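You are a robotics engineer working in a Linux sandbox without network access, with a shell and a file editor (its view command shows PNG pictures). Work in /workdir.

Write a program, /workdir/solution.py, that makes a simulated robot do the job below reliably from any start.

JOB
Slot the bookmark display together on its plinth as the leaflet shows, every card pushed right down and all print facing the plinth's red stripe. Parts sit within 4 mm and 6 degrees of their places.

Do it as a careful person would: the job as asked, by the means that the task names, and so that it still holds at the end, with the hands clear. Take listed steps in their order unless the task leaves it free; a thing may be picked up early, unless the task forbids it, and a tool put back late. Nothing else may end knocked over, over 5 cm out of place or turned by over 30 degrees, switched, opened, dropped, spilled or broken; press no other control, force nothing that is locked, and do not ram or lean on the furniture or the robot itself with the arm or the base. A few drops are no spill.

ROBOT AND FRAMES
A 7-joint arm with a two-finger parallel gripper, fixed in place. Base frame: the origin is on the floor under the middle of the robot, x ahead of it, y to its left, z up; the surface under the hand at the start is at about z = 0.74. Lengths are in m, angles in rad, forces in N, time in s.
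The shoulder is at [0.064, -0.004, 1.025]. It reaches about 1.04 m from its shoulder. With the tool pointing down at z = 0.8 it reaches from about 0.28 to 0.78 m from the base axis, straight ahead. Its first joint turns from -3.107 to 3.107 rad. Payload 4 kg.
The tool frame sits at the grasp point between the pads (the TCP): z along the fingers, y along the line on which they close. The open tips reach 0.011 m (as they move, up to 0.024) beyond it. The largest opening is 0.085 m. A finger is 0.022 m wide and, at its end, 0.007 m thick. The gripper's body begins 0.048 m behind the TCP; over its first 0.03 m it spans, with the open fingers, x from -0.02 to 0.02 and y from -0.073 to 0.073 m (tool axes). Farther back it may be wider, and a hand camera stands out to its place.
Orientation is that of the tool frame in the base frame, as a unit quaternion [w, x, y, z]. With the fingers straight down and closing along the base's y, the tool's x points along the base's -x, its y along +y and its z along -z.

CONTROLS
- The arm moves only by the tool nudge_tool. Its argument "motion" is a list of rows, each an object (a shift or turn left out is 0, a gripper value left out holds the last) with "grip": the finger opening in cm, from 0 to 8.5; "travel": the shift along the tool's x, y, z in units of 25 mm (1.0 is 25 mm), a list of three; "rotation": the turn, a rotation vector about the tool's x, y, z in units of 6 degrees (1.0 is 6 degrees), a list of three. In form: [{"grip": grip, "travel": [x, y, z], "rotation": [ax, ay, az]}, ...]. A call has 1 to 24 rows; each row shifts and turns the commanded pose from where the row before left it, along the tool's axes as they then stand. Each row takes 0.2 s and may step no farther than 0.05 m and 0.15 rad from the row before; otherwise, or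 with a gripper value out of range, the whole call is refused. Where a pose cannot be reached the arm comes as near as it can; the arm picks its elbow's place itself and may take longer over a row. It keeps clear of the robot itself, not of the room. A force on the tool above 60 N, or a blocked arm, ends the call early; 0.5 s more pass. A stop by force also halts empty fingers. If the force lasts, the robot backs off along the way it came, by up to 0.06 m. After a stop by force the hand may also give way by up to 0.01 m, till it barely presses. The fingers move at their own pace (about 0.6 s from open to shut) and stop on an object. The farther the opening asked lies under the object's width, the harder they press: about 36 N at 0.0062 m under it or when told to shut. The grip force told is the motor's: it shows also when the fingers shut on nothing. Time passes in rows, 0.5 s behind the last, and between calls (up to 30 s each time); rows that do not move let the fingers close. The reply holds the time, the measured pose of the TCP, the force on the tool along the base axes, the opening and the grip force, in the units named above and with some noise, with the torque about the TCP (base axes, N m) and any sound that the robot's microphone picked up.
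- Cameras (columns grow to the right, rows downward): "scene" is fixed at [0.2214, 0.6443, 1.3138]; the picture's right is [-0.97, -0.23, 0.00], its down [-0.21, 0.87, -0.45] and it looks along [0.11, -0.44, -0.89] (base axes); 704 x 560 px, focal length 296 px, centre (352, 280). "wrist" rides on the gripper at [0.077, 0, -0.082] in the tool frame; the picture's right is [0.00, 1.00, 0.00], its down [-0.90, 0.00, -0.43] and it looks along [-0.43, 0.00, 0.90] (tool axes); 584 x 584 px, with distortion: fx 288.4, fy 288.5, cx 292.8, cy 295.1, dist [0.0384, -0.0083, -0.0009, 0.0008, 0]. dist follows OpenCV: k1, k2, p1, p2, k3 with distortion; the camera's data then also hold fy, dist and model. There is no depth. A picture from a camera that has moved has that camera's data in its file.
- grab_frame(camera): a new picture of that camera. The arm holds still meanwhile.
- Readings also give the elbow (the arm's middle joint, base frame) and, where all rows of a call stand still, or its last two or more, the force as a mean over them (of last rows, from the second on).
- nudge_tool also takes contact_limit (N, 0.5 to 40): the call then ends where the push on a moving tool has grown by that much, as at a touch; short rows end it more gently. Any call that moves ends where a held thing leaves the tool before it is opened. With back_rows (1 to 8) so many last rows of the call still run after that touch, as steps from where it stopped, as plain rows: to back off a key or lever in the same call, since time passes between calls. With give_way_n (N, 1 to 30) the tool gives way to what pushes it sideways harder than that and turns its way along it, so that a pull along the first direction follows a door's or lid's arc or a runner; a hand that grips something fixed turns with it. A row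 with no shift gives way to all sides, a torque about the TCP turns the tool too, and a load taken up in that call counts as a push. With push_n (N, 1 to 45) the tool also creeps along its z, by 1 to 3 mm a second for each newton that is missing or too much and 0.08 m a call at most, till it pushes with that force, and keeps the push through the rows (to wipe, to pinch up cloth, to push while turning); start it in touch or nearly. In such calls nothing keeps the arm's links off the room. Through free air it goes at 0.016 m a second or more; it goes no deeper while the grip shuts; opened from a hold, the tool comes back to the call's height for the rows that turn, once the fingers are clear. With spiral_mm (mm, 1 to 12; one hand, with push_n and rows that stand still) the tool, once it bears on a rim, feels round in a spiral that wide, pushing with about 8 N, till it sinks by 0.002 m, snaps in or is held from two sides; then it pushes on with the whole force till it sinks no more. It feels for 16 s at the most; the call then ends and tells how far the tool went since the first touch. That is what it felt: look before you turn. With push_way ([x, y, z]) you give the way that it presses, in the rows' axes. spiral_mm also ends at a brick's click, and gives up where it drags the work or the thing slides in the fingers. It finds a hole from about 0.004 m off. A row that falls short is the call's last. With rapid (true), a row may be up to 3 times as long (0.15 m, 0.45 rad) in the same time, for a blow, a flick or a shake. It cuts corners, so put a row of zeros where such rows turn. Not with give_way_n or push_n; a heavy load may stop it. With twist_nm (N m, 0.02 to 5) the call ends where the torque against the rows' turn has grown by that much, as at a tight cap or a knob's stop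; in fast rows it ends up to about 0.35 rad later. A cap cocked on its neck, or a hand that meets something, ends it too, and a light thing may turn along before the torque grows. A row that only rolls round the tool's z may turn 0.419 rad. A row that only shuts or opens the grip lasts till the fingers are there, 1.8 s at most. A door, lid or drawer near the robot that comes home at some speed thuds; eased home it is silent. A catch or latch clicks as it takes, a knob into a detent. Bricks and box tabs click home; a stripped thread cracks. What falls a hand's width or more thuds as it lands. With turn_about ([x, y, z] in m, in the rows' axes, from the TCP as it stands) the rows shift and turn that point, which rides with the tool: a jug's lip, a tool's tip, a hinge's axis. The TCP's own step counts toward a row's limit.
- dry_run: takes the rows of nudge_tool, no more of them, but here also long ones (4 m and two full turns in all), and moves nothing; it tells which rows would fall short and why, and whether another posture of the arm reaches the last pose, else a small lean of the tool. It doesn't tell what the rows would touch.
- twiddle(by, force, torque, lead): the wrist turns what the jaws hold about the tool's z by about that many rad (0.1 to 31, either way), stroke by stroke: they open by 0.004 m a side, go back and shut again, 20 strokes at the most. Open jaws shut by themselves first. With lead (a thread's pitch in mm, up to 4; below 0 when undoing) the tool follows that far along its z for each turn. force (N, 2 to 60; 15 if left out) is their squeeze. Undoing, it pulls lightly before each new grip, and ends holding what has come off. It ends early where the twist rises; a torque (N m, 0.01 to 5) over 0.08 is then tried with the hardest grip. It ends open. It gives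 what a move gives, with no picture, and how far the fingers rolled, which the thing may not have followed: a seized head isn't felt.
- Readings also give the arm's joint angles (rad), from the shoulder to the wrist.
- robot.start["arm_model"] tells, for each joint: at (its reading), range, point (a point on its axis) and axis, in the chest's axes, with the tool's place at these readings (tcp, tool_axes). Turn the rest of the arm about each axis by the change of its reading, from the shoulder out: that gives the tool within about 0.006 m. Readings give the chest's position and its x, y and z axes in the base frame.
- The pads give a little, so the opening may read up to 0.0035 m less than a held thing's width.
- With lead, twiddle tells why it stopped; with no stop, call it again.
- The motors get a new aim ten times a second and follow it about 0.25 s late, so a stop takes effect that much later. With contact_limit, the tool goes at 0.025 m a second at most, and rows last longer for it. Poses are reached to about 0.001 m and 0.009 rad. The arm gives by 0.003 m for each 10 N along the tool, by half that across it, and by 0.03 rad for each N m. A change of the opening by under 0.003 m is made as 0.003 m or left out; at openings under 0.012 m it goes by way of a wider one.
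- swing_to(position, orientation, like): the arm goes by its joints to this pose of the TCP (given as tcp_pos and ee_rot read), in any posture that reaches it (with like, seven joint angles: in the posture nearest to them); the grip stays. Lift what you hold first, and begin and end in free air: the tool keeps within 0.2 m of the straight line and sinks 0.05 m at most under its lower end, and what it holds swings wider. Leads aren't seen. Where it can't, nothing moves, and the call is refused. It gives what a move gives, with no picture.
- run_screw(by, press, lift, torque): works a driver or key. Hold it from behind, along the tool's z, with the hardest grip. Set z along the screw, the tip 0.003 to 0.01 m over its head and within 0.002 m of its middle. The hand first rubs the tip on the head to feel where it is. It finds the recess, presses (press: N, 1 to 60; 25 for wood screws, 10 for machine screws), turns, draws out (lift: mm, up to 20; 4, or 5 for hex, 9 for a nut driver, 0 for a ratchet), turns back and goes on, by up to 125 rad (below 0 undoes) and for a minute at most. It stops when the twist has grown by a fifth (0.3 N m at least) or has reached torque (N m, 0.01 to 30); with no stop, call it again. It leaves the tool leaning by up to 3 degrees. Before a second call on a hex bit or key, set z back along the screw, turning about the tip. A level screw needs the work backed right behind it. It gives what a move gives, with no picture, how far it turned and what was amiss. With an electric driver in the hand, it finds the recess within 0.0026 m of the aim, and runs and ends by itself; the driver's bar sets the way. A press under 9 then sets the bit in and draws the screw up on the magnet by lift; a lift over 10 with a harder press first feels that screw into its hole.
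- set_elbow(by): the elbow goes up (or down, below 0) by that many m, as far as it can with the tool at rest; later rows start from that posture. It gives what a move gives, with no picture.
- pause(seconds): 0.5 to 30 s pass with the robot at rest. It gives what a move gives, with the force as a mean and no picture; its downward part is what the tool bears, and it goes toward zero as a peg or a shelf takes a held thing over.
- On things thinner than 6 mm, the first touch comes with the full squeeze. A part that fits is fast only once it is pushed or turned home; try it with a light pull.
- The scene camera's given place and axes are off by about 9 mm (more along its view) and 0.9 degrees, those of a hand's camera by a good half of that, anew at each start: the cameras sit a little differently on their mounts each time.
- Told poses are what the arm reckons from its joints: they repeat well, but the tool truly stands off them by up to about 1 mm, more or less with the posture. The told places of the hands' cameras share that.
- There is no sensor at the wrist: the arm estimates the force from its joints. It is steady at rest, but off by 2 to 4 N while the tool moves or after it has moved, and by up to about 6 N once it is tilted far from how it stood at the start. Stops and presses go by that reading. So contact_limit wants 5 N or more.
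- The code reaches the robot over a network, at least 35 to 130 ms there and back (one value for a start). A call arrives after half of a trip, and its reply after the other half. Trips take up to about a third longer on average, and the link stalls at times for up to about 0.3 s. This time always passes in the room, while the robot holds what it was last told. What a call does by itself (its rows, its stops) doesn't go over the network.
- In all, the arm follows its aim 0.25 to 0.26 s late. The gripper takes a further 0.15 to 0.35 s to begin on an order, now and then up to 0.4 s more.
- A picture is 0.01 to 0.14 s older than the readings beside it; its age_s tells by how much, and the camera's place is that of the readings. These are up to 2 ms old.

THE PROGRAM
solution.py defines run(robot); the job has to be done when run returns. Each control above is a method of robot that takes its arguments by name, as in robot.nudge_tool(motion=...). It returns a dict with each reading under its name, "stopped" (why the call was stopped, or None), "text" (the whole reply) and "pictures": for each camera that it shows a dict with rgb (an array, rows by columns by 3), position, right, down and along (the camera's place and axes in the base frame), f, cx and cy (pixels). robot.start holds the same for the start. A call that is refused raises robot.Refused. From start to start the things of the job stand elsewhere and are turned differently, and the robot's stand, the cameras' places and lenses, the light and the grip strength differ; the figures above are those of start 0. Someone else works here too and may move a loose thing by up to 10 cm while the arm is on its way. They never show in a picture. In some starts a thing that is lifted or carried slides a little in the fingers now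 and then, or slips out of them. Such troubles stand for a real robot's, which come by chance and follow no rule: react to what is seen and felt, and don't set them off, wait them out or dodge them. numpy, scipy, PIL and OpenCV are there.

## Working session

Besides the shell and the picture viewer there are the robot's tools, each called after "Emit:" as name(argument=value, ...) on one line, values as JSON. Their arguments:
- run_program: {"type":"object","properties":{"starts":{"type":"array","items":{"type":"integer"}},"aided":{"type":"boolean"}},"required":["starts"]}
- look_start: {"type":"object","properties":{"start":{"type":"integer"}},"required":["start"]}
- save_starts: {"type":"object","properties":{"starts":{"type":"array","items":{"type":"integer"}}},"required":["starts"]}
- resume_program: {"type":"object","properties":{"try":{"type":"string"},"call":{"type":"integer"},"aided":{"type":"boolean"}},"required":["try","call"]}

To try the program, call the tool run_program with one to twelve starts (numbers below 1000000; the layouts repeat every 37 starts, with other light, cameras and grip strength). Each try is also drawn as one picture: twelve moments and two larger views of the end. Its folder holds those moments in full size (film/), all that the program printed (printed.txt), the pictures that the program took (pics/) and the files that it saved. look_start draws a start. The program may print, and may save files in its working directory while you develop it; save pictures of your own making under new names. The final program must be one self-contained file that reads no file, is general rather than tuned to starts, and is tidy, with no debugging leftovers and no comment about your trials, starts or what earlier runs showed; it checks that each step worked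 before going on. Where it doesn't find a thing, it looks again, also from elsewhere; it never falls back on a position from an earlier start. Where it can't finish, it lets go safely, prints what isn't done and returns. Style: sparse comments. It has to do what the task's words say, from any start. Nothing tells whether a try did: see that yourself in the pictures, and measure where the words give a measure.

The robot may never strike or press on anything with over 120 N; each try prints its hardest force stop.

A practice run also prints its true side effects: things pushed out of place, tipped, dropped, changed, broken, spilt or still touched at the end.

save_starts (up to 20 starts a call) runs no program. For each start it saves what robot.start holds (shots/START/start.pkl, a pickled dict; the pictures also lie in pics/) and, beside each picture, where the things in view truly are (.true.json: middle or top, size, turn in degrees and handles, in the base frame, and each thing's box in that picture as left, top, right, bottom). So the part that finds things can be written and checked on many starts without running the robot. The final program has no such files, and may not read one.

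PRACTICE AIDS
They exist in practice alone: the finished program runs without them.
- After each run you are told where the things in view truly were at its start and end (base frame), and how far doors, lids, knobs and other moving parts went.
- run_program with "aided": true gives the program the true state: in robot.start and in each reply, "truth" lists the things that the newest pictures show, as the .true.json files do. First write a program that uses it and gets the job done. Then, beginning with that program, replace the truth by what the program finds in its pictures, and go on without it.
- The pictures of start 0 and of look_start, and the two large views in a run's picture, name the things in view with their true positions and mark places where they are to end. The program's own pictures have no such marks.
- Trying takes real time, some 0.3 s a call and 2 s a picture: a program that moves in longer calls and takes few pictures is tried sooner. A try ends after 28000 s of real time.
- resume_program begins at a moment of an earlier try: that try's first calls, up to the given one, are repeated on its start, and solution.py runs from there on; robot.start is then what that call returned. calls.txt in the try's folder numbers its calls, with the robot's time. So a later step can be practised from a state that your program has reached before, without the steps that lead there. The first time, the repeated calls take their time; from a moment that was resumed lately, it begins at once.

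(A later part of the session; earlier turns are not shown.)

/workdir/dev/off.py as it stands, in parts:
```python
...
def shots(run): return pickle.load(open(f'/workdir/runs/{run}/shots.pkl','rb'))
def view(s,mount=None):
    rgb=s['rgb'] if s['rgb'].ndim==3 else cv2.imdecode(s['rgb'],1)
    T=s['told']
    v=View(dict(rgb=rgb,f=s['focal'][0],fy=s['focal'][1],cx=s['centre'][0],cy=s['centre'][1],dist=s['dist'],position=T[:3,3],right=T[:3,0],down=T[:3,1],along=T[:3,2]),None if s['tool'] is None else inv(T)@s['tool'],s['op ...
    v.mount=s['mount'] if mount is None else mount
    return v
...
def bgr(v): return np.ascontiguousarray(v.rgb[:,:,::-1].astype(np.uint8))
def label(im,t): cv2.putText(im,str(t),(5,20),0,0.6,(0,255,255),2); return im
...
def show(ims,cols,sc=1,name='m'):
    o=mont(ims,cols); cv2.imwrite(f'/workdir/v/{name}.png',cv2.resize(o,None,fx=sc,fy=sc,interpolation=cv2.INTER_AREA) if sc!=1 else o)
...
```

```bash
cd /workdir && cat src/c_arm.py src/d_find.py
```

```text
POLE_AZIMUTH = 1.35


def reading_pose(reading):
    w, x, y, z = reading["ee_rot"]
    return pose(reading["tcp_pos"], Rotation.from_quat([x, y, z, w]).as_rotvec())


def pointing_down(at, heading, pitch=0.0):
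    """The tool with its x along the heading; a pitch swings the fingers toward that heading."""
    return flat_pose(*at, heading) @ pose(turn=(np.pi, 0, 0)) @ pose(turn=(0, pitch, 0))


def zyz(matrix, branch):
    """Euler angles about z, y and z, with the angle numbered `branch` kept within a quarter turn."""
    angles = np.array([np.arctan2(matrix[1, 2], matrix[0, 2]), np.arccos(np.clip(matrix[2, 2], -1, 1)),
                       np.arctan2(matrix[2, 1], -matrix[2, 0])])
    return wrap(angles * (1, -1, 1) + (np.pi, 0, np.pi)) if abs(angles[branch]) > np.pi / 2 else angles


class Arm:
    """Moves the tool to poses in the base frame, keeping count of the pose that the robot aims at."""

    def __init__(self, robot):
        self.robot = robot
        self.reading = robot.start
        self.aim = self.tool
        self.mount = np.eye(4)
        self.tool_seats = []
        model = robot.start["arm_model"]
        points = np.array(model["point"])
        self.shoulder = np.array(robot.start["chest position"]) + (points[0][0], points[0][1], points[1][2])
        self.upper, self.fore, self.hand = (np.linalg.norm(a - b) for a, b in (
            (points[3], points[1]), (points[5], points[3]), (model["tcp"], points[5])))
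        self.limits = np.array(model["range"])

    @property
    def tool(self):
        return reading_pose(self.reading)

    @property
    def force(self):
        return np.array(self.reading["wrist_force"])

    def azimuth(self, point):
        return np.arctan2(point[1] - self.shoulder[1], point[0] - self.shoulder[0])

    def slack(self, T):
        """How much farther the arm could stretch at this pose."""
        return self.upper + self.fore - np.linalg.norm(apply(T, (0, 0, -self.hand)) - self.shoulder)

    def joints(self, T, swivel=0.0):
        """Joint angles for a pose, with the elbow swung aside from straight up by the swivel."""
        reach = apply(T, (0, 0, -self.hand)) - self.shoulder
        span = np.clip(np.linalg.norm(reach), 0.15, self.upper + self.fore - 1e-4)
        side = Rotation.from_rotvec(swivel * unit(reach)).apply(unit(np.cross((0, 0, 1), reach)))
        lift = np.arccos((self.upper ** 2 + span ** 2 - self.fore ** 2) / (2 * self.upper * span))
        bend = np.arccos((span ** 2 - self.upper ** 2 - self.fore ** 2) / (2 * self.upper * self.fore))
        upper = Rotation.from_rotvec(-lift * side).apply(unit(reach))
        frame = np.column_stack([np.cross(side, upper), side, upper])
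        q1, q2, q3 = zyz(frame, 2)
        q5, q6, q7 = zyz((frame @ pose(turn=(0, bend, 0))[:3, :3]).T @ T[:3, :3], 0)
        return np.array([q1, q2, -q3, bend, -q5, q6, wrap(np.pi - q7)])

    def rows(self, start, end, step):
        turn = turn_of(inv(start) @ end)
        shift = end[:3, 3] - start[:3, 3]
        count = max(1, int(np.ceil(max(np.linalg.norm(shift) / step, np.linalg.norm(turn) / min(0.14, 8 * step)))))
        stops = [shifted(start, shift * i / count) @ pose(turn=turn * i / count) for i in range(count + 1)]
        return [({"travel": ((inv(a) @ b)[:3, 3] / 0.025).tolist(), "rotation": (turn / count / (6 * DEG)).tolist()}, b)
                for a, b in zip(stops, stops[1:])]

    def move(self, *targets, step=0.035, **options):
        """Straight lines through the targets. False if a touch, a lost grip or the arm's reach ended the move."""
        plan = [row for a, b in zip((self.aim,) + targets, targets) for row in self.rows(a, b, step)]
        for first in range(0, len(plan), 24):
            rows, stops = zip(*plan[first:first + 24])
            self.reading = self.robot.nudge_tool(motion=list(rows), **options)
            path, self.aim = (self.aim,) + stops, stops[-1]
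            if self.reading["stopped"] or "out of reach" in self.reading["text"]:
                self.aim = self.nearest_on(path) if "row's line" in self.reading["text"] else self.tool
                return False
        return True

    def nearest_on(self, path):
        at = self.tool[:3, 3]
        near = []
        for a, b in zip(path, path[1:]):
            way = b[:3, 3] - a[:3, 3]
            share = np.clip((at - a[:3, 3]) @ way / max(way @ way, 1e-12), -1, 1)
            near.append(shifted(a, share * way) @ pose(turn=max(share, 0) * turn_of(inv(a) @ b)))
        return min(near, key=lambda T: np.linalg.norm(T[:3, 3] - at))

    def posture(self, T):
        """The joint angles for a pose that best keep the joints off their stops and the elbow off the stand's pole."""
        def cost(option):
            swivel, q = option
            excess = np.maximum(np.r_[np.abs(q[3:]) - self.limits[3:, 1] + (0.15, 0.5, 0.2, 0.6), q[0] - POLE_AZIMUTH], 0)
            return swivel ** 2 + 6 * excess @ excess + 0.04 * abs(q[6] - self.reading["joint angles"][6])

        return min(((swivel, self.joints(T, swivel)) for swivel in np.arange(-12, 13) * 0.1), key=cost)[1]

    def swing(self, T):
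        """Goes by the joints, which also makes the robot's aim exact again. For free air only."""
        x, y, z, w = Rotation.from_matrix(T[:3, :3]).as_quat()
        like = np.clip(self.posture(T), *self.limits.T)
        try:
            self.reading = self.robot.swing_to(position=T[:3, 3].tolist(), orientation=[w, x, y, z], like=like.tolist())
        except self.robot.Refused:
            return False
        self.aim = self.tool if self.reading["stopped"] else T
        return not self.reading["stopped"]

    def raised(self, T, height):
        return self.within_reach(shifted(T, (0, 0, max(height - T[2, 3], 0))))

    def go(self, T, height):
        """Takes the empty hand up to a height, across and down to the pose."""
        if self.aim[2, 3] < height - 0.005:
            self.move(self.raised(self.aim, height))
        if not self.swing(self.raised(T, height)):
            return self.travel(T, height)
        return T[2, 3] >= height or self.move(self.within_reach(T))

    def within_reach(self, T, pivot=(0, 0, 0)):
        """The pose, with the wrist leaning toward the robot about the pivot as far as it takes to get there."""
        azimuth = self.azimuth(T[:3, 3])
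        axis = T[:3, :3].T @ (np.sin(azimuth), -np.cos(azimuth), 0)
        for angle in np.arange(0, 40, 0.5) * DEG:
            lean = T @ pose(pivot, axis * angle) @ inv(pose(pivot))
            if self.slack(lean) >= 7 * MM:
                break
        return lean

    def polar(self, T, roll=0.0):
        """Azimuth, radius, height, heading against the azimuth (the one nearest to the wrist's roll) and tilt."""
        azimuth = self.azimuth(T[:3, 3])
        heading = roll + wrap(yaw_of(T) - azimuth - roll)
        tilt = turn_of(inv(pointing_down(T[:3, 3], yaw_of(T))) @ T)
        return np.r_[azimuth, np.linalg.norm((T[:3, 3] - self.shoulder)[:2]), T[2, 3], heading, tilt]

    def from_polar(self, azimuth, radius, z, heading, *tilt):
        x, y = self.shoulder[:2] + radius * np.array([np.cos(azimuth), np.sin(azimuth)])
        return self.within_reach(pointing_down((x, y, z), azimuth + heading) @ pose(turn=tilt))

    def travel(self, T, height=0.0):
        """Up to a height, round the base and down to the pose; the wrist never rolls through its stop."""
        here = self.polar(self.aim, self.reading["joint angles"][6])
        there = self.polar(T, self.posture(T)[6])
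        up, over = (np.r_[stop[:2], max(stop[2], height), stop[3:]] for stop in (here, there))
        path = []
        for a, b in ((here, up), (up, over), (over, there)):
            count = int(np.ceil(np.max(np.abs(b - a) / (0.05, 0.03, 0.04, 0.09, 0.07, 0.07, 0.07)) - 0.01))
            path += [self.from_polar(*(a + (b - a) * (i + 1) / count)) for i in range(count)]
        return self.move(*path, step=0.048) if path else True

    def feel_down(self, force, spiral_mm):
        way = self.aim[:3, :3].T @ (0, 0, -1)
        self.reading = self.robot.nudge_tool(motion=[{}] * 3, push_n=force, push_way=way.tolist(), spiral_mm=spiral_mm)
        self.aim = self.tool

    def grip(self, opening):
        self.reading = self.robot.nudge_tool(motion=[{"grip": opening * 100}])

    def look(self):
        picture = self.robot.grab_frame(camera="wrist")["pictures"]["wrist"]
        if len(self.tool_seats) < 12:
            seat = inv(View(picture).told) @ self.tool
            self.tool_seats.append(np.r_[seat[:3, 3], turn_of(seat)])
        seat = np.mean(self.tool_seats, 0)
        view = View(picture, pose(seat[:3], seat[3:]), self.reading["opening"])
        view.mount = self.mount
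        return view


# Logs of red over green and of blue over green, against the table's, and how far they may stray.
HUES = dict(side=(-0.81, 0.18, 0.2), yellow=(0.13, -0.89, 0.2), orange=(0.49, -0.55, 0.17), red=(0.85, 0.08, 0.2),
            header=(-0.44, 0.52, 0.2), divider=(-0.09, 0.17, 0.07), plinth=(-0.09, 0.17, 0.07), stripe=(0.45, 0.14, 0.2))
WOOD = (0.12, -0.23)


def likeness(view, hue):
    """How like the hue each pixel is, from 0 to 1."""
    logs = np.log(cv2.GaussianBlur(view.rgb, (0, 0), 0.8) + 8)
    chroma = logs[..., ::2] - logs[..., 1:2]
    wood = (np.abs(chroma - WOOD) < (0.12, 0.1)).all(2) & (logs[..., 1] > np.log(70))
    table, level = (np.median(chroma[wood], 0), np.median(logs[..., 1][wood])) if wood.any() else (WOOD, 5.0)
    *centre, spread = HUES[hue]
    like = np.exp(-0.5 * np.sum((chroma - table - centre) ** 2, 2) / spread ** 2)
    floor = {"divider": -0.65, "plinth": -0.1}.get(hue)
    return np.float32(like if floor is None else like * np.clip((logs[..., 1] - level - floor) / 0.2, 0, 1))


def marks_of(kind, T):
    """Points that show a part's colour and points just outside of it, as (hue, point, weight)."""
    if kind == "plinth":
        grid = np.array([(x, y, 0) for x in (-94, -76, -40, 0, 40, 76, 94) for y in (-81, -57, -20, 20, 63, 81)]) * MM
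        outside = (np.abs(grid[:, :2]) > (0.085, 0.072)).any(1)
        groups = [(kind, grid[~outside], 1), (kind, grid[outside], -1),
                  ("stripe", [(x * MM, -66.8 * MM, 0) for x in range(-70, 71, 20)], 1)]
    else:
        heights = np.arange(0.78, 0.98, 0.012) - T[2, 3]
        grid = np.array([(x, 0, z) for x in np.arange(-7, 8) * 0.012 for z in heights])
        depth = SLABS[kind].depth_at(grid[:, ::2])
        outside = np.array([cv2.pointPolygonTest(cv2.convexHull(np.float32(OUTLINES[kind])), (x / MM, z / MM), True)
                            for x, _, z in grid])
        groups = [(kind, grid[(depth > 4 * MM) & (outside < 22)], 1), (kind, grid[(outside < -3) & (outside > -15)], -1)]
    trust = 0.25 if kind == "divider" else 1
    return [(hue, point, trust * sign / len(points)) for hue, points, sign in groups for point in apply(T, points)]


def search(views, parts, height, centre, radius, count=4):
    """The likeliest poses, by colour, of a body that stands upright within the radius of the centre."""
    cell, pad = 5 * MM, 40
    half = int(radius / cell)
    axis = np.arange(-half - pad, half + pad + 1) * cell
    floor = np.stack(np.meshgrid(axis + centre[0], axis + centre[1], 0, indexing="ij"), -1)[:, :, 0]
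    marks = [mark for kind, T in put(pose((0, 0, height)), parts) if kind in HUES for mark in marks_of(kind, T)]
    likes = {hue: [likeness(view, hue) for view in views] for hue in {mark[0] for mark in marks}}
    layers = {}
    for level in {round(point[2] / MM) for _, point, _ in marks}:
        points = floor + (0, 0, level * MM)
        uvs = [view.project(points) for view in views]
        seen = [view.in_frame(uv) & ~view.behind_hand(points) for view, uv in zip(views, uvs)]
        for hue in likes:
            total = sum(sample(like, uv) * shown for like, uv, shown in zip(likes[hue], uvs, seen))
            layers[hue, level] = np.float32(total / np.maximum(sum(seen), 1))
    yaws = np.arange(0, 360, 3) * DEG
    size = 2 * half + 1
    scores = np.zeros((len(yaws), size, size), np.float32)
    for score, yaw in zip(scores, yaws):
        turned = apply(flat_pose(0, 0, 0, yaw), [point for _, point, _ in marks])
        for (hue, point, weight), (i, j) in zip(marks, np.round(turned[:, :2] / cell).astype(int) + pad):
            score += np.float32(weight) * layers[hue, round(point[2] / MM)][i:i + size, j:j + size]
    poses = []
    for _ in range(count):
        k, i, j = np.unravel_index(scores.argmax(), scores.shape)
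        poses.append(flat_pose(*floor[i + pad, j + pad, :2], height, yaws[k]))
        scores[np.abs(wrap(yaws - yaws[k])) < 10 * DEG, max(i - 3, 0):i + 4, max(j - 3, 0):j + 4] = -1
    return poses


class Hold:
    """A card between the fingers, seen edge-on. The flutes and corners of its cut edge, and the tip of
    its silhouette, show how it has slid since the first view.

    A slide is a shift along the tool's x, y and z and a turn about its y."""

    ANGLES = np.arange(-32, 18, 0.1) * DEG
    LIKELY = np.array([0.6 * MM, MM, 0.02, 1 * DEG])

    def __init__(self, view, kind, card):
        card = pose(turn=np.cross(card[:3, 1] * np.sign(card[1, 1]), (0, 1, 0))) @ card
        self.first = self.card = card = shifted(card, (0, -card[1, 3], 0))
        self.slide, self.match = np.zeros(4), 1.0
        self.corners = apply(card, SLABS[kind].corners)
        self.eye = apply(inv(view.tool), view.camera[:3, 3]) * (1, 0, 1)
        rim = apply(card, SLABS[kind].rim(0.05 * MM)[0])
        bins = np.round(self.bearing(rim) / (0.25 * DEG))
        order = np.lexsort((np.linalg.norm(rim - self.eye, axis=1), bins))
        band = rim[order[np.unique(bins[order], return_index=True)[1]]][:-5]
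        band = band[(band[:, 0] > 0.016) & (self.bearing(band) > -52 * DEG)]
        self.band = band + np.array([(0, y, 0) for y in (-MM, 0, MM)])[:, None]
        self.pattern = self.patterns(view, self.grey(view), self.slide[None])[0]

    def bearing(self, points):
        rays = points - self.eye
        return np.arctan2(rays[..., 0], rays[..., 2])

    @staticmethod
    def moved(points, slides):
        x, y, z = points.reshape(-1, 3).T.astype(np.float32)
        along, across, down, turn = slides.T[:, :, None].astype(np.float32)
        return np.stack([along + x * np.cos(turn) + z * np.sin(turn), across + y,
                         down + z * np.cos(turn) - x * np.sin(turn)], -1)

    @staticmethod
    def grey(view):
        return np.log(cv2.GaussianBlur(view.rgb.mean(2), (0, 0), 0.8) + 15)

    def patterns(self, view, grey, slides):
        level = sample(grey, view.pixels(apply(inv(view.camera) @ view.tool, self.moved(self.band, slides))))
        level = level.reshape(-1, self.band.shape[1])
        return unit((level - cv2.GaussianBlur(level, (0, 1), 10)).reshape(len(slides), -1))

    def tips(self, view, slides):
        """How clearly the picture shows the card's silhouette ending where each slide has it end."""
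        fan = self.eye + 0.15 * np.column_stack([np.sin(self.ANGLES), 0 * self.ANGLES, np.cos(self.ANGLES)])
        lines = fan + np.array([(0, y, 0) for y in (-0.008, 0, 0.008)])[:, None]
        left, middle, right = np.log(sample(view.rgb, view.project(apply(view.tool, lines))) + 15)
        odd = np.minimum(np.minimum(*(np.linalg.norm(middle - beside, axis=1) for beside in (left, right))), 0.8)
        ending = np.convolve(odd, np.repeat((-1, 0, 1), (15, 1, 15)) / 15, "same")
        return np.interp(self.bearing(self.moved(self.corners, slides)).max(1), self.ANGLES[15:-15], ending[15:-15])

    def update(self, view):
        grey = self.grey(view)

        def merits(slides):
            return self.patterns(view, grey, slides) @ self.pattern - 0.012 * np.log1p((slides / self.LIKELY) ** 2).sum(1)

        def grid(spans, counts):
            return np.stack(np.meshgrid(*map(np.linspace, -spans, spans, counts)), -1).reshape(-1, 4)

        slides = grid(np.array([1.5 * MM, 0, 0.024, 8 * DEG]), (5, 1, 61, 21)) + (0, 0, 0.015, 0)
        slides = np.vstack([self.slide, slides[np.argsort(-merits(slides) - 0.25 * self.tips(view, slides))[:12]]])
        for size in (1, 1, 0.5, 0.5, 0.25, 0.25, 0.12):
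            near = slides[:, None] + grid(size * np.array([0.5 * MM, 0.4 * MM, 0.5 * MM, 0.5 * DEG]), (3, 3, 3, 3))
            slides = near[np.arange(len(slides)), merits(near.reshape(-1, 4)).reshape(len(slides), -1).argmax(1)]
        self.slide = slides[np.argmax(merits(slides) + 0.25 * self.tips(view, slides))]
        self.match = self.patterns(view, grey, self.slide[None])[0] @ self.pattern
        self.card = pose(self.slide[:3] * (1, 0, 1), (0, self.slide[3], 0)) @ self.first
```

```bash
cd /workdir && cat src/e_job.py; cat mk; cat dev/dbg.py dev/inject.py dev/xlib.py dev/off.py
```

```text
PLINTH = [("plinth", np.eye(4))]
LOOSE_CAMERA = (0.05, 0.05, 0.01, 0.02, 0.02, 0.5)
IN_GROOVE = (0.05, 0.05, 0.5 * MM, 0.005, 1e-4, 0.5)
OPEN = 0.014


class Unfinished(Exception):
    pass


class Dropped(Exception):
    pass


class Card:
    """`seat` is its place on the plinth, `entry` how far over that it starts to slot in, `grip` where it is held."""

    def __init__(self, name, x, y, z, yaw, entry, grip):
        self.name, self.kind = name, name.split()[0]
        self.seat = flat_pose(x * MM, y * MM, z * MM, yaw * DEG)
        self.entry, self.grip = entry * MM, np.insert(grip, 1, 0) * MM
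        self.corners = SLABS[self.kind].corners
        self.parts = [(self.kind, np.eye(4))]
        self.printed = self.kind not in ("side", "divider")
        self.pose = None
        self.placed = False


class Holder:
    """A grooved holder and the cards that still stand in it, each with its pose in the holder's frame."""

    def __init__(self, *cards):
        self.cards = {card: pose((0, across * MM, -card.corners[:, 2].min())) for card, across in cards}
        self.rails = [("rails", pose((0, across * MM, 0))) for _, across in cards]
        self.pose = None

    @property
    def parts(self):
        return [(card.kind, local) for card, local in self.cards.items()] + self.rails

    def stand_at(self, T):
        self.pose = T
        for card, local in self.cards.items():
            card.pose = T @ local


def level(T, z):
    return flat_pose(T[0, 3], T[1, 3], z, yaw_of(T))


def top_of(solids):
    return max(apply(T, SLABS[kind].corners)[:, 2].max() for kind, T in solids if kind in SLABS)


def best_of(fits):
    return max(fits, key=lambda fit: fit.share * min(fit.count / 100, 1))


class Job:
    def __init__(self, robot):
        self.robot, self.arm = robot, Arm(robot)
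        self.plinth = None
        self.cards = first, second, yellow, orange, red, divider, header = (
            Card("side card 1", SIDE_X, 0, 0, 90, 11, (8, 71)),
            Card("side card 2", -SIDE_X, 0, 0, 90, 11, (8, 71)),
            Card("yellow tier", 0, ROW_Y[0], 0, 0, 60, (0, 56)),
            Card("orange tier", 0, ROW_Y[1], 0, 0, 80, (0, 78)),
            Card("red tier", 0, ROW_Y[2], 0, 0, 101, (0, 108)),
            Card("divider", 0, 0, 0, 90, 116, (9, 114)),
            Card("header", 0, ROW_Y[3], 56, 0, 56, (0, 115)))
        self.holders = (Holder((first, -55), (second, 55), (divider, 0)),
                        Holder((yellow, -72), (orange, -24), (red, 24), (header, 72)))

    @property
    def display(self):
        return PLINTH + [(card.kind, card.seat) for card in self.cards if card.placed]

    def around(self, card=None):
        """Everything that may hide the card."""
        solids = put(self.plinth, self.display)
        solids += [part for holder in self.holders if holder.pose is not None for part in put(holder.pose, holder.rails)]
        return solids + [(other.kind, other.pose) for other in self.cards
                         if other is not card and not other.placed and other.pose is not None]

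    def overview(self, azimuth):
        self.arm.go(self.arm.from_polar(min(azimuth, 100 * DEG), 0.28, 1.05, 0, 0, 35 * DEG, 0), 1.04)
        return self.arm.look()

    def crossview(self, side):
        """A view from over the plinth, to its left or right."""
        azimuth, radius = self.arm.polar(self.plinth)[:2]
        self.arm.go(self.arm.from_polar(azimuth, radius - 0.05, 1.05, side * 85 * DEG, 0, 30 * DEG, 0), 1.04)
        return self.arm.look()

    def spot_plinth(self, view):
        eye, along = view.camera[:3, 3], view.camera[:3, 2]
        centre = eye + along * (TABLE_Z - eye[2]) / along[2]
        fit = best_of(Fit([view], self.display, guess, (0.012, 0.012, 0, 0, 0, 0.08), LOOSE_CAMERA)
                      for guess in search([view], self.display, PLINTH_TOP, centre, 0.5))
        return fit.pose if fit.good(0.8) else None

    def scene(self):
        return View(self.robot.grab_frame(camera="scene")["pictures"]["scene"])

    def survey(self):
        """Finds the plinth, sets the hand camera right by it, and finds the holders."""
        arm = self.arm
        for turn in np.array([0, 0, -35, 35, -70, 70]) * DEG:
            seen = self.spot_plinth(self.scene())
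            azimuth = arm.azimuth(seen[:3, 3]) if seen is not None else arm.azimuth(self.robot.start["tcp_pos"]) + turn
            views = [self.overview(azimuth)]
            seen = self.spot_plinth(views[0])
            if seen is None:
                continue
            azimuth = arm.azimuth(seen[:3, 3])
            for heading, back, height in ((100, 0.04, 0.18), (0, 0.03, 0.2), (-100, 0.04, 0.18)):
                over = pointing_down((*seen[:2, 3], PLINTH_TOP + height), azimuth + heading * DEG)
                arm.go(over @ pose((-back, 0, 0)), 0.97)
                views.append(arm.look())
            for span in (0.02, 0.006):
                fits = [Fit([view], PLINTH, seen, (span, span, span, 0, 0, 0), LOOSE_CAMERA) for view in views]
                mount, seen, misfit = calibrate(views, [fit.pose for fit in fits])
                for view in views:
                    view.mount = mount
            if misfit < 0.8 and all(fit.good() for fit in fits):
                arm.mount, self.plinth = mount, seen
                return self.find_holders(self.holders, views[:1])
        raise Unfinished("the plinth was not found")

    def find_holders(self, holders, views=()):
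        azimuth = self.arm.azimuth(self.plinth[:3, 3])
        views = [*views, self.crossview(-1), self.overview(azimuth - 25 * DEG),
                 self.overview(azimuth + 25 * DEG), self.crossview(1)]
        for holder in holders:
            fit = best_of(fit_standing(views, holder.parts, guess, 0.012, put(self.plinth, self.display))
                          for guess in search(views, holder.parts, GROOVE_FLOOR, self.plinth[:3, 3], 0.45))
            if fit.good(0.55):
                holder.stand_at(level(fit.pose, GROOVE_FLOOR))

    def grasp_for(self, card):
        """The tool's pose on the card: the camera over its tall end, or else the way round that rolls the wrist less."""
        return min((pointing_down(card.grip, heading) for heading in ((0, np.pi) if card.printed else (0,))),
                   key=lambda G: max(abs(self.arm.polar(T @ G)[3]) for T in (card.pose, self.plinth @ card.seat)))

    def close_look(self, card):
        """A view of the card's face, from its printed or its more open side."""
        G = self.grasp_for(card)
        middle = card.corners.mean(0)
        top = apply(card.pose, card.corners)[:, 2].max()
        points, solids = apply(card.pose, EDGES[card.kind].points[::4]), self.around(card)

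        def stand(side):
            T = card.pose @ pointing_down((middle[0], side * 0.09, 0), yaw_of(G)) @ pose((-0.025, 0, 0))
            return pointing_down((*T[:2, 3], max(top + 0.06, 0.94)), yaw_of(T))

        def hidden(T):
            eye = apply(T, (0.077, 0, -0.082))
            return np.any([SLABS[kind].blocks(apply(inv(S), points), apply(inv(S), eye))
                           for kind, S in solids if kind in SLABS], 0).mean() - 0.3 * self.arm.slack(T)

        self.arm.go(min(map(stand, (-1,) if card.printed else (-1, 1)), key=hidden), max(top_of(solids), top) + 0.085)
        return self.arm.look()

    def locate(self, card):
        for _ in range(3):
            if card.pose is not None:
                view = self.close_look(card)
                fit = Fit([view], card.parts, card.pose, (0.012, 0.012, 0, 0.03, 0, 0.1), IN_GROOVE, self.around(card))
                if fit.good(0.5):
                    card.pose = level(fit.pose, card.pose[2, 3])
                    return
            self.find_holders([holder for holder in self.holders if card in holder.cards])
        raise Unfinished(f"the {card.name} was not found")

    def grab(self, card):
        """Shuts the fingers on the card where it stands."""
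        arm = self.arm
        leans = sorted(np.ndindex(17, 31), key=lambda lean: np.hypot(4 * (lean[0] - 8), lean[1] - 15))
        for across, along in leans:
            grasp = card.pose @ self.grasp_for(card) @ pose(turn=((across - 8) * DEG, (along - 15) * DEG, 0))
            if arm.slack(shifted(grasp, (0, 0, 0.03))) > 5 * MM:
                break
        above = arm.within_reach(shifted(grasp, 0.065 * card.pose[:3, 2]))
        arm.move(arm.raised(above, 0.94), above)
        if not fit_standing([arm.look()], card.parts, card.pose, 0, self.around(card)).good(0.25):
            return None
        if arm.move(grasp, contact_limit=8):
            arm.grip(0)
            if 0.002 < arm.reading["opening"] < 0.007:
                return Hold(arm.look(), card.kind, inv(arm.tool) @ card.pose)
            arm.grip(OPEN)
        arm.move(above)
        return None

    def still_held(self):
        if self.arm.reading["opening"] < 0.002:
            raise Dropped

    def watch(self, hold):
        self.still_held()
        view = self.arm.look()
        hold.update(view)
        if hold.match < 0.8:
            self.arm.grip(0)
            self.still_held()
        return view

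    def release(self):
        self.arm.grip(OPEN)
        self.arm.move(self.arm.tool @ pose((0, 0, -0.06)))

    def lift(self, hold):
        """Lifts the card from its groove. If it has slid far, sets it back for a new grip."""
        start = self.arm.aim
        self.arm.move(shifted(start, (0, 0, 0.03)), step=0.015)
        self.watch(hold)
        if hold.slide[2] < 0.014:
            return True
        self.arm.move(start, contact_limit=6)
        self.release()
        return False

    def over_seat(self, card, hold, height, aside=0.0):
        """The tool's pose that has the card upright at that height over its seat."""
        T = self.plinth @ card.seat @ pose((0, aside, height)) @ inv(hold.card)
        return self.arm.within_reach(T, hold.card[:3, 3])

    def sight(self, card, hold):
        """Measures the card in the hand and the display under it. False if the display is not there."""
        view = self.watch(hold)
        return self.follow_display(view, [(card.kind, view.tool @ hold.card)])

    def follow_display(self, view, in_front):
        fit = fit_standing([view], self.display, self.plinth, 0.008, in_front)
        if fit.good(0.5):
            self.plinth = level(fit.pose, PLINTH_TOP)
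        return fit.good(0.5)

    def carry(self, card, hold):
        clear = top_of(self.around(card)) + 0.025 - card.corners[:, 2].min()
        for _ in range(4):
            high = self.over_seat(card, hold, max(clear - (self.plinth @ card.seat)[2, 3], card.entry + 0.03), 0.02)
            if not self.arm.travel(high, high[2, 3]):
                self.still_held()
                self.arm.swing(self.arm.raised(self.arm.aim, high[2, 3]))
                continue
            if self.sight(card, hold):
                return
            seen = self.spot_plinth(self.scene())
            if seen is not None:
                self.plinth = level(seen, PLINTH_TOP)
        raise Unfinished("the plinth was lost from view")

    def gap(self, card, T):
        """How high the card's higher end is over its seat."""
        ends = [(x, 0, 0) for x in (-SIDE_X * MM, SIDE_X * MM)]
        return apply(inv(self.plinth @ card.seat) @ T, ends)[:, 2].max()

    def press(self, card, hold, aside=0.0):
        """Pushes the card down; where it catches, feels round for the slots."""
        for feel in (False, True, False):
            if feel:
                self.arm.feel_down(15, 2.5)
            else:
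                self.arm.move(self.over_seat(card, hold, -0.009, aside), contact_limit=15, step=0.006)
            self.watch(hold)
            if self.gap(card, self.arm.tool @ hold.card) < 3.5 * MM:
                return True
        return False

    def insert(self, card, hold):
        for aside in np.array([0, 0, 0.8, -0.8, 1.6, -1.6]) * MM:
            self.arm.move(self.over_seat(card, hold, card.entry + 0.01), contact_limit=12)
            if not self.sight(card, hold):
                self.carry(card, hold)
                continue
            self.arm.move(self.over_seat(card, hold, card.entry + 0.005, aside))
            if self.press(card, hold, aside):
                return True
        return False

    def seated(self, card):
        card.pose = self.plinth @ card.seat
        view = self.close_look(card)
        self.follow_display(view, [(card.kind, card.pose)])
        fit = Fit([view], card.parts, self.plinth @ card.seat, (0, 0, 0.012, 0, 0.06, 0),
                  (1 * MM, 0.5 * MM, 0.02, 0.01, 0.1, 0.01), self.around(card))
        card.pose = fit.pose
        return fit.good(0.5) and self.gap(card, card.pose) < 2.5 * MM

    def place(self, card):
        for _ in range(6):
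            try:
                self.locate(card)
                hold = self.grab(card)
                if hold is None or not self.lift(hold):
                    continue
                self.carry(card, hold)
                if not self.insert(card, hold):
                    raise Unfinished(f"the {card.name} does not go in")
                self.release()
            except Dropped:
                self.arm.grip(OPEN)
                continue
            if not self.seated(card):
                raise Unfinished(f"the {card.name} is not right down")
            card.placed = True
            for holder in self.holders:
                holder.cards.pop(card, None)
            return
        raise Unfinished(f"the {card.name} could not be taken")


def run(robot):
    job = Job(robot)
    try:
        job.arm.grip(OPEN)
        job.survey()
        for card in job.cards:
            job.place(card)
    except Unfinished as why:
        print("Not done:", why)
#!/bin/bash
cd /workdir; cat src/*.py dev/dbg.py "$@" > solution.py


import pickle, sys
np.set_printoptions(precision=1, suppress=True, linewidth=200)
SHOTS = []
LAST = {}
LOG = open('log.txt', 'w')
def log(*a, **k): print(*a, file=LOG, flush=True, **k)
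def both(*a): print(*a); log(*a)
def p6(T): return np.r_[T[:3, 3] * 1000, turn_of(T) / DEG]
_feel = Arm.feel_down
def feel(self, *a): print('  feel', LAST['card']); return _feel(self, *a)
Arm.feel_down = feel
def callers():
    f, out = sys._getframe(2), []
    while f:
        if isinstance(f.f_locals.get('self'), Job) and not f.f_code.co_name.startswith('<') and f.f_code.co_name != 'g': out.append(f.f_code.co_name)
        f = f.f_back
    return out
def keep(view, arm, tag):
    job = LAST['job']
    SHOTS.append(dict(rgb=cv2.imencode('.png', view.rgb.astype(np.uint8))[1], told=view.told, tool=view.tool, opening=view.opening, mount=view.mount, tag=tag,
        focal=view.focal, centre=view.centre, dist=view.dist, time=arm.reading['time'], aim=arm.aim, truth=LAST.get('truth'), card=LAST.get('card'),
        plinth=job.plinth, cards=[(c.kind, c.pose, c.placed) for c in job.cards], holders=[h.pose for h in job.holders]))
    log(f'[{len(SHOTS) - 1}] {tag} t={arm.reading["time"]} call={LAST["calls"]}')
_look = Arm.look
def look(self):
    view = _look(self); keep(view, self, '<'.join(callers()[:3])); return view
Arm.look = look
_scene = Job.scene
def scene(self):
    view = _scene(self); keep(view, self.arm, 'scene'); return view
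Job.scene = scene
def truth_off(kind, T):
    """True middle in the estimated frame (mm), true tilt, yaw error."""
    ts = [t for t in LAST.get('truth') or [] if t['name'].startswith('display' if kind == 'plinth' else kind)]
    if not ts: return ''
    mid = np.array([0, 0, -0.006]) if kind == 'plinth' else np.insert((SLABS[kind].outline.min(0) + SLABS[kind].outline.max(0)) / 2, 1, 0)
    t = min(ts, key=lambda t: np.linalg.norm(t['centre'] - apply(T, mid)))
    yaw = wrap((t['yaw'] + (90 if kind in ('side', 'divider') else 0)) * DEG - yaw_of(T)) / DEG
    return f"true{(apply(inv(T), t['centre']) - mid) * 1000} yaw {yaw:.1f} tilt {np.degrees(np.arccos(min(T[2, 2], 1))):.0f}/{t.get('tilt', 0)}"
_fit = Fit.__init__
def fit(self, views, parts, guess, *a, **k):
    _fit(self, views, parts, guess, *a, **k)
    log('    fit', parts[0][0], len(parts), f'{self.share:.2f} {self.count}', p6(inv(guess) @ self.pose), truth_off(parts[0][0], self.pose @ parts[0][1]))
Fit.__init__ = fit
_upd = Hold.update
def upd(self, view):
    _upd(self, view)
    log(f'    hold {self.match:.2f} ', self.slide / (MM, MM, MM, DEG), truth_off(LAST['card'].split()[0], view.tool @ self.card))
Hold.update = upd
_cal = calibrate
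def calibrate(*a):
    r = _cal(*a); log('    cal', p6(r[0]), f'{r[2]:.2f}', truth_off('plinth', r[1])); return r
def traced(name, short=False):
    f = getattr(Job, name)
    def g(self, *a, **k):
        if name == 'place': LAST['card'] = a[0].name; log('=====', a[0].name)
        try: r = f(self, *a, **k)
        except Dropped:
            log(f'  {name} DROPPED')
            if name == 'still_held': LAST['drop'] = self.arm.tool; both('DROP', LAST['card'], callers()[:3], 't', self.arm.reading['time'], self.arm.reading['tcp_pos'], 'call', LAST['calls'])
            raise
        if name == 'gap': log(f'    gap {r * 1000:.1f} F', self.arm.force)
        elif name != 'still_held':
            log(f'  {name} ->', r if isinstance(r, (bool, np.bool_, type(None))) else 'ok')
            if short and (r is None or (isinstance(r, (bool, np.bool_)) and not r)): print('  no', name, LAST['card'], 'call', LAST['calls'])
        return r
    setattr(Job, name, g)
for n in ('place', 'gap', 'still_held', 'carry', 'locate'): traced(n)
for n in ('grab', 'lift', 'press', 'sight', 'seated'): traced(n, True)
_fh = Job.find_holders
def fh(self, holders, views=()):
    if not views:
        LAST['fh'] = LAST.get('fh', 0) + 1
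        if LAST['fh'] > 1 or 'drop' in LAST:
            _fh(self, [], views)
            raise Unfinished('lost ' + LAST['card'])
    return _fh(self, holders, views)
Job.find_holders = fh
_job = Job.__init__
def job_init(self, robot):
    LAST['job'] = self; LAST['calls'] = 0
    for name in ('nudge_tool', 'swing_to', 'pause', 'set_elbow', 'grab_frame', 'dry_run'):
        def wrapper(_f=getattr(robot, name), _n=name, **kw):
            LAST['calls'] += 1
            try: r = _f(**kw)
            except robot.Refused as e:
                both('  refused', _n, callers()[:3], str(e)[:200], kw if _n == 'swing_to' else ''); LAST['calls'] -= 1; raise
            if _n == 'swing_to': log('    swing like', np.round(kw['like'], 2).tolist(), 'got', np.round(r['joint angles'], 2).tolist())
            if _n == 'grab_frame': LAST['truth'] = r.get('truth')
            elif _n != 'dry_run' and (r['stopped'] or 'out of reach' in r['text']):
                log('   ', _n, len(kw.get('motion', [])), kw.get('contact_limit'), 'tcp', r['tcp_pos'], 'F', r['wrist_force'], 'o', r['opening'], 'STOP', str(r['stopped'])[:90], [l for l in r['text'].split('\n') if 'reach' in l or 'joint angles' in l] if 'out of reach' in r['text'] else '')
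                if 'out of reach' in r['text'] or (r['stopped'] and not kw.get('contact_limit') and 'left the tool' not in r['stopped'] and not kw.get('push_n')): print('  stop', callers()[:3], str(r['stopped'])[:60], 'call', LAST['calls'])
            return r
        setattr(robot, name, wrapper)
    _job(self, robot)
Job.__init__ = job_init
_run = run
def run(robot):
    try:
        _run(robot)
        job = LAST['job']
        if not all(c.placed for c in job.cards) and job.plinth is not None and job.arm.reading['opening'] > 0.008:
            if 'drop' in LAST:
                at = LAST['drop'][:3, 3]
                for h in (100, 0, -100):
                    job.arm.go(pointing_down((*at[:2], 1.0), job.arm.azimuth(at) + h * DEG) @ pose((-0.05, 0, 0)), 1.0); job.arm.look()
            job.scene()
    finally:
        pickle.dump(SHOTS, open('shots.pkl', 'wb'))
        print('t', LAST['job'].arm.reading['time'], 'calls', LAST['calls'])

# practice only: opens the fingers once, at a random point of one carry
_init0 = Job.__init__
def init_inject(self, robot):
    _init0(self, robot)
    rng = np.random.default_rng(int(np.asarray(robot.start['pictures']['scene']['rgb'], np.int64).sum()) + SALT)
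    state = dict(card=self.cards[rng.choice(CHOICE)].name, rows=int(rng.integers(0, 3) if rng.random() < 0.45 else rng.integers(3, 24)))
    nudge = robot.nudge_tool
    def wrapped(**kw):
        names = []
        f = sys._getframe(1)
        while f: names.append(f.f_code.co_name); f = f.f_back
        if state['card'] == LAST.get('card') and state['rows'] is not None and 'travel' in names and 'carry' in names:
            rows = kw['motion']
            if len(rows) < 24: state['rows'] = min(state['rows'], len(rows) - 1)
            if state['rows'] < len(rows):
                i, state['rows'] = state['rows'], None
                nudge(motion=rows[:i] + [dict(rows[i], grip=1.2)] + rows[i + 1:i + 4] + [{}] * 2)
                r = dict(nudge(motion=[{'grip': 0}]))
                r['stopped'] = 'the held thing left the tool'
                return r
            state['rows'] -= len(rows)
        return nudge(**kw)
    robot.nudge_tool = wrapped
Job.__init__ = init_inject

import pickle
def boot(robot, run, start, shot=-1):
    """A Job in the state of a stored shot."""
    first = pickle.load(open(f'/workdir/shots/{start % 37}/start.pkl', 'rb'))
    for key in ('arm_model', 'chest position'): robot.start.setdefault(key, first[key])
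    if 'tcp_pos' not in robot.start: robot.start.update(robot.pause(seconds=0.5))
    job = Job(robot)
    s = pickle.load(open(f'/workdir/runs/{run}/shots.pkl', 'rb'))
    s = [x for x in s[:shot + 1 if shot >= 0 else None] if x['tool'] is not None][-1]
    job.arm.mount, job.plinth = s['mount'], s['plinth']
    for h, T in zip(job.holders, s['holders']): h.stand_at(T)
    for c, (k, T, placed) in zip(job.cards, s['cards']):
        c.pose, c.placed = T, placed
        if placed:
            for h in job.holders: h.cards.pop(c, None)
    LAST['card'] = s['card']
    return job
def truth(job, kind):
    job.arm.look()
    ts = [t for t in LAST['truth'] if t['name'].startswith(kind)]
    print('   ', kind, [(t['centre'], t['yaw'], t.get('tilt')) for t in ts], 'tcp', job.arm.reading['tcp_pos'], 'F', job.arm.reading['wrist_force'])
    return ts[0] if ts else None
import sys,glob,pickle,time,cv2,numpy as np
sys.path.insert(0,'/workdir')
from mont import mont
for f in sorted(glob.glob('/workdir/src/*.py')): exec(compile(open(f).read(),f,'exec'))
np.set_printoptions(precision=2, suppress=True, linewidth=200)
def p6(T): return np.r_[T[:3, 3] * 1000, turn_of(T) / DEG]
def shots(run): return pickle.load(open(f'/workdir/runs/{run}/shots.pkl','rb'))
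def view(s,mount=None):
    rgb=s['rgb'] if s['rgb'].ndim==3 else cv2.imdecode(s['rgb'],1)
    T=s['told']
    v=View(dict(rgb=rgb,f=s['focal'][0],fy=s['focal'][1],cx=s['centre'][0],cy=s['centre'][1],dist=s['dist'],position=T[:3,3],right=T[:3,0],down=T[:3,1],along=T[:3,2]),None if s['tool'] is None else inv(T)@s['tool'],s['opening'])
    v.mount=s['mount'] if mount is None else mount
    return v
def things(s):
    T={}
    for t in s['truth'] or []: T.setdefault(t['name'].split()[0],[]).append(t)
    return T
def tagged(S,tag): return [s for s in S if s['tag'].startswith(tag)]
def bgr(v): return np.ascontiguousarray(v.rgb[:,:,::-1].astype(np.uint8))
def label(im,t): cv2.putText(im,str(t),(5,20),0,0.6,(0,255,255),2); return im
def dots(im,uv,col=(255,0,255),sc=1,r=1):
    for p in uv: cv2.circle(im,(int(((p[0]+.5)*sc-.5)*16),int(((p[1]+.5)*sc-.5)*16)),r*12,col,-1,cv2.LINE_AA,4)
    return im
def show(ims,cols,sc=1,name='m'):
    o=mont(ims,cols); cv2.imwrite(f'/workdir/v/{name}.png',cv2.resize(o,None,fx=sc,fy=sc,interpolation=cv2.INTER_AREA) if sc!=1 else o)
RUNS=[r.split('/')[-1] for r in sorted(glob.glob('/workdir/runs/018_*'),key=lambda r:int(r.split('start')[1]))]
def true_card(t):
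    k=t['name'].split()[0]
    o=SLABS[k].outline; mid=(o.min(0)+o.max(0))/2
    yaw=t['yaw']*DEG
    return k,flat_pose(*t['centre'],yaw)
def start_cards(S):
    T={}
    for s in tagged(S,'overview'):
        for k,v in things(s).items():
            if len(v)>=len(T.get(k,[])): T[k]=v
    out=[]
    for k in OUTLINES:
        for t in T.get(k,[]):
            o=SLABS[k].outline; mid=(o.min(0)+o.max(0))/2
            out.append((k,flat_pose(*t['centre'][:2],0.746-o[:,1].min(),(t['yaw']+(90 if k in('side','divider') else 0))*DEG)@pose((-mid[0],0,0))))
    return out,T
TIER_RACK=[(k,flat_pose(0,n*MM,0,0)) for k,n in (('yellow',-72),('orange',-24),('red',24),('header',72))]
SIDE_RACK=[('side',flat_pose(0,-55*MM,11*MM,0)),('side',flat_pose(0,55*MM,11*MM,0)),('divider',flat_pose(0,0,0,0))]
def rails(parts): return [('rails',pose((0,T[1,3],0))) for k,T in parts]
```

```bash
cd /workdir && cat dev/sh2.py mont.py; ls runs | tail -30; cat > /tmp/a.py <<'E'
exec(open('/workdir/dev/off.py').read())
ims=[]
for r in ['031_start1','031_start3','031_start7','031_start9','031_start12','031_start15','031_start16','031_start18','031_start20']:
    S=shots(r)
    print(r,[s['tag'][:10] for s in S[-9:]], S[-1]['card'])
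    for i in (-4,-3,-2): ims.append(label(bgr(view(S[i])),r[4:]+' '+S[-1]['card']))
show(ims[:15],5,0.65,'m'); show(ims[15:],4,0.75,'m2')
E
python3 /tmp/a.py
```

```text
exec(open('/workdir/dev/off.py').read())
ims=[]
for a in sys.argv[3:]:
    run,idx=a.split(':'); S=shots(run)
    for i in map(int,idx.split(',')):
        s=S[i]; im=bgr(view(s)); ims.append(label(cv2.resize(im,(584,584)) if im.shape[0]!=584 else im,f"{run[9:]}:{i} {s['tag']}"))
show(ims,int(sys.argv[1]),float(sys.argv[2]))
import sys,pickle,cv2,numpy as np
def mont(ims,cols):
    h=max(i.shape[0] for i in ims);w=max(i.shape[1] for i in ims)
    rows=-(-len(ims)//cols);o=np.zeros((rows*h,cols*w,3),np.uint8)
    for k,i in enumerate(ims): o[k//cols*h:k//cols*h+i.shape[0],k%cols*w:k%cols*w+i.shape[1]]=i
    return o
if __name__=='__main__':
    S=pickle.load(open(sys.argv[1]+'/shots.pkl','rb'))
    idx=eval(sys.argv[2]); cols=int(sys.argv[3]); sc=float(sys.argv[4]); rot=len(sys.argv)>5
    ims=[]
    for i in idx:
        im=S[i]['rgb']; im=(im if im.ndim==3 else cv2.imdecode(im,1))[:,:,::-1].copy()
        if rot: im=im[::-1,::-1].copy()
        im=cv2.resize(im,None,fx=sc,fy=sc,interpolation=cv2.INTER_CUBIC if sc>1 else cv2.INTER_AREA)
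        cv2.putText(im,f"{i} {S[i].get('tag','')}",(5,20),0,0.6,(0,255,255),2); ims.append(im)
    cv2.imwrite('v/m.png',mont(ims,cols))
025_start22
025_start23
026_start19
026_start24
026_start25
026_start26
026_start28
026_start29
026_start30
026_start31
026_start32
026_start33
026_start35
026_start36
027_start0
028_start0
029_start0
030_start25
031_start1
031_start10
031_start12
031_start14
031_start15
031_start16
031_start18
031_start20
031_start3
031_start5
031_start7
031_start9
031_start1 ['close_look', 'crossview<', 'overview<f', 'overview<f', 'crossview<', '', '', '', 'scene'] side card 1
031_start3 ['close_look', 'crossview<', 'overview<f', 'overview<f', 'crossview<', '', '', '', 'scene'] orange tier
031_start7 ['close_look', 'crossview<', 'overview<f', 'overview<f', 'crossview<', '', '', '', 'scene'] orange tier
031_start9 ['close_look', 'crossview<', 'overview<f', 'overview<f', 'crossview<', '', '', '', 'scene'] yellow tier
031_start12 ['close_look', 'crossview<', 'overview<f', 'overview<f', 'crossview<', '', '', '', 'scene'] divider
031_start15 ['close_look', 'crossview<', 'overview<f', 'overview<f', 'crossview<', '', '', '', 'scene'] red tier
031_start16 ['close_look', 'crossview<', 'overview<f', 'overview<f', 'crossview<', '', '', '', 'scene'] header
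031_start18 ['close_look', 'crossview<', 'overview<f', 'overview<f', 'crossview<', '', '', '', 'scene'] side card 2
031_start20 ['close_look', 'crossview<', 'overview<f', 'overview<f', 'crossview<', '', '', '', 'scene'] orange tier
```

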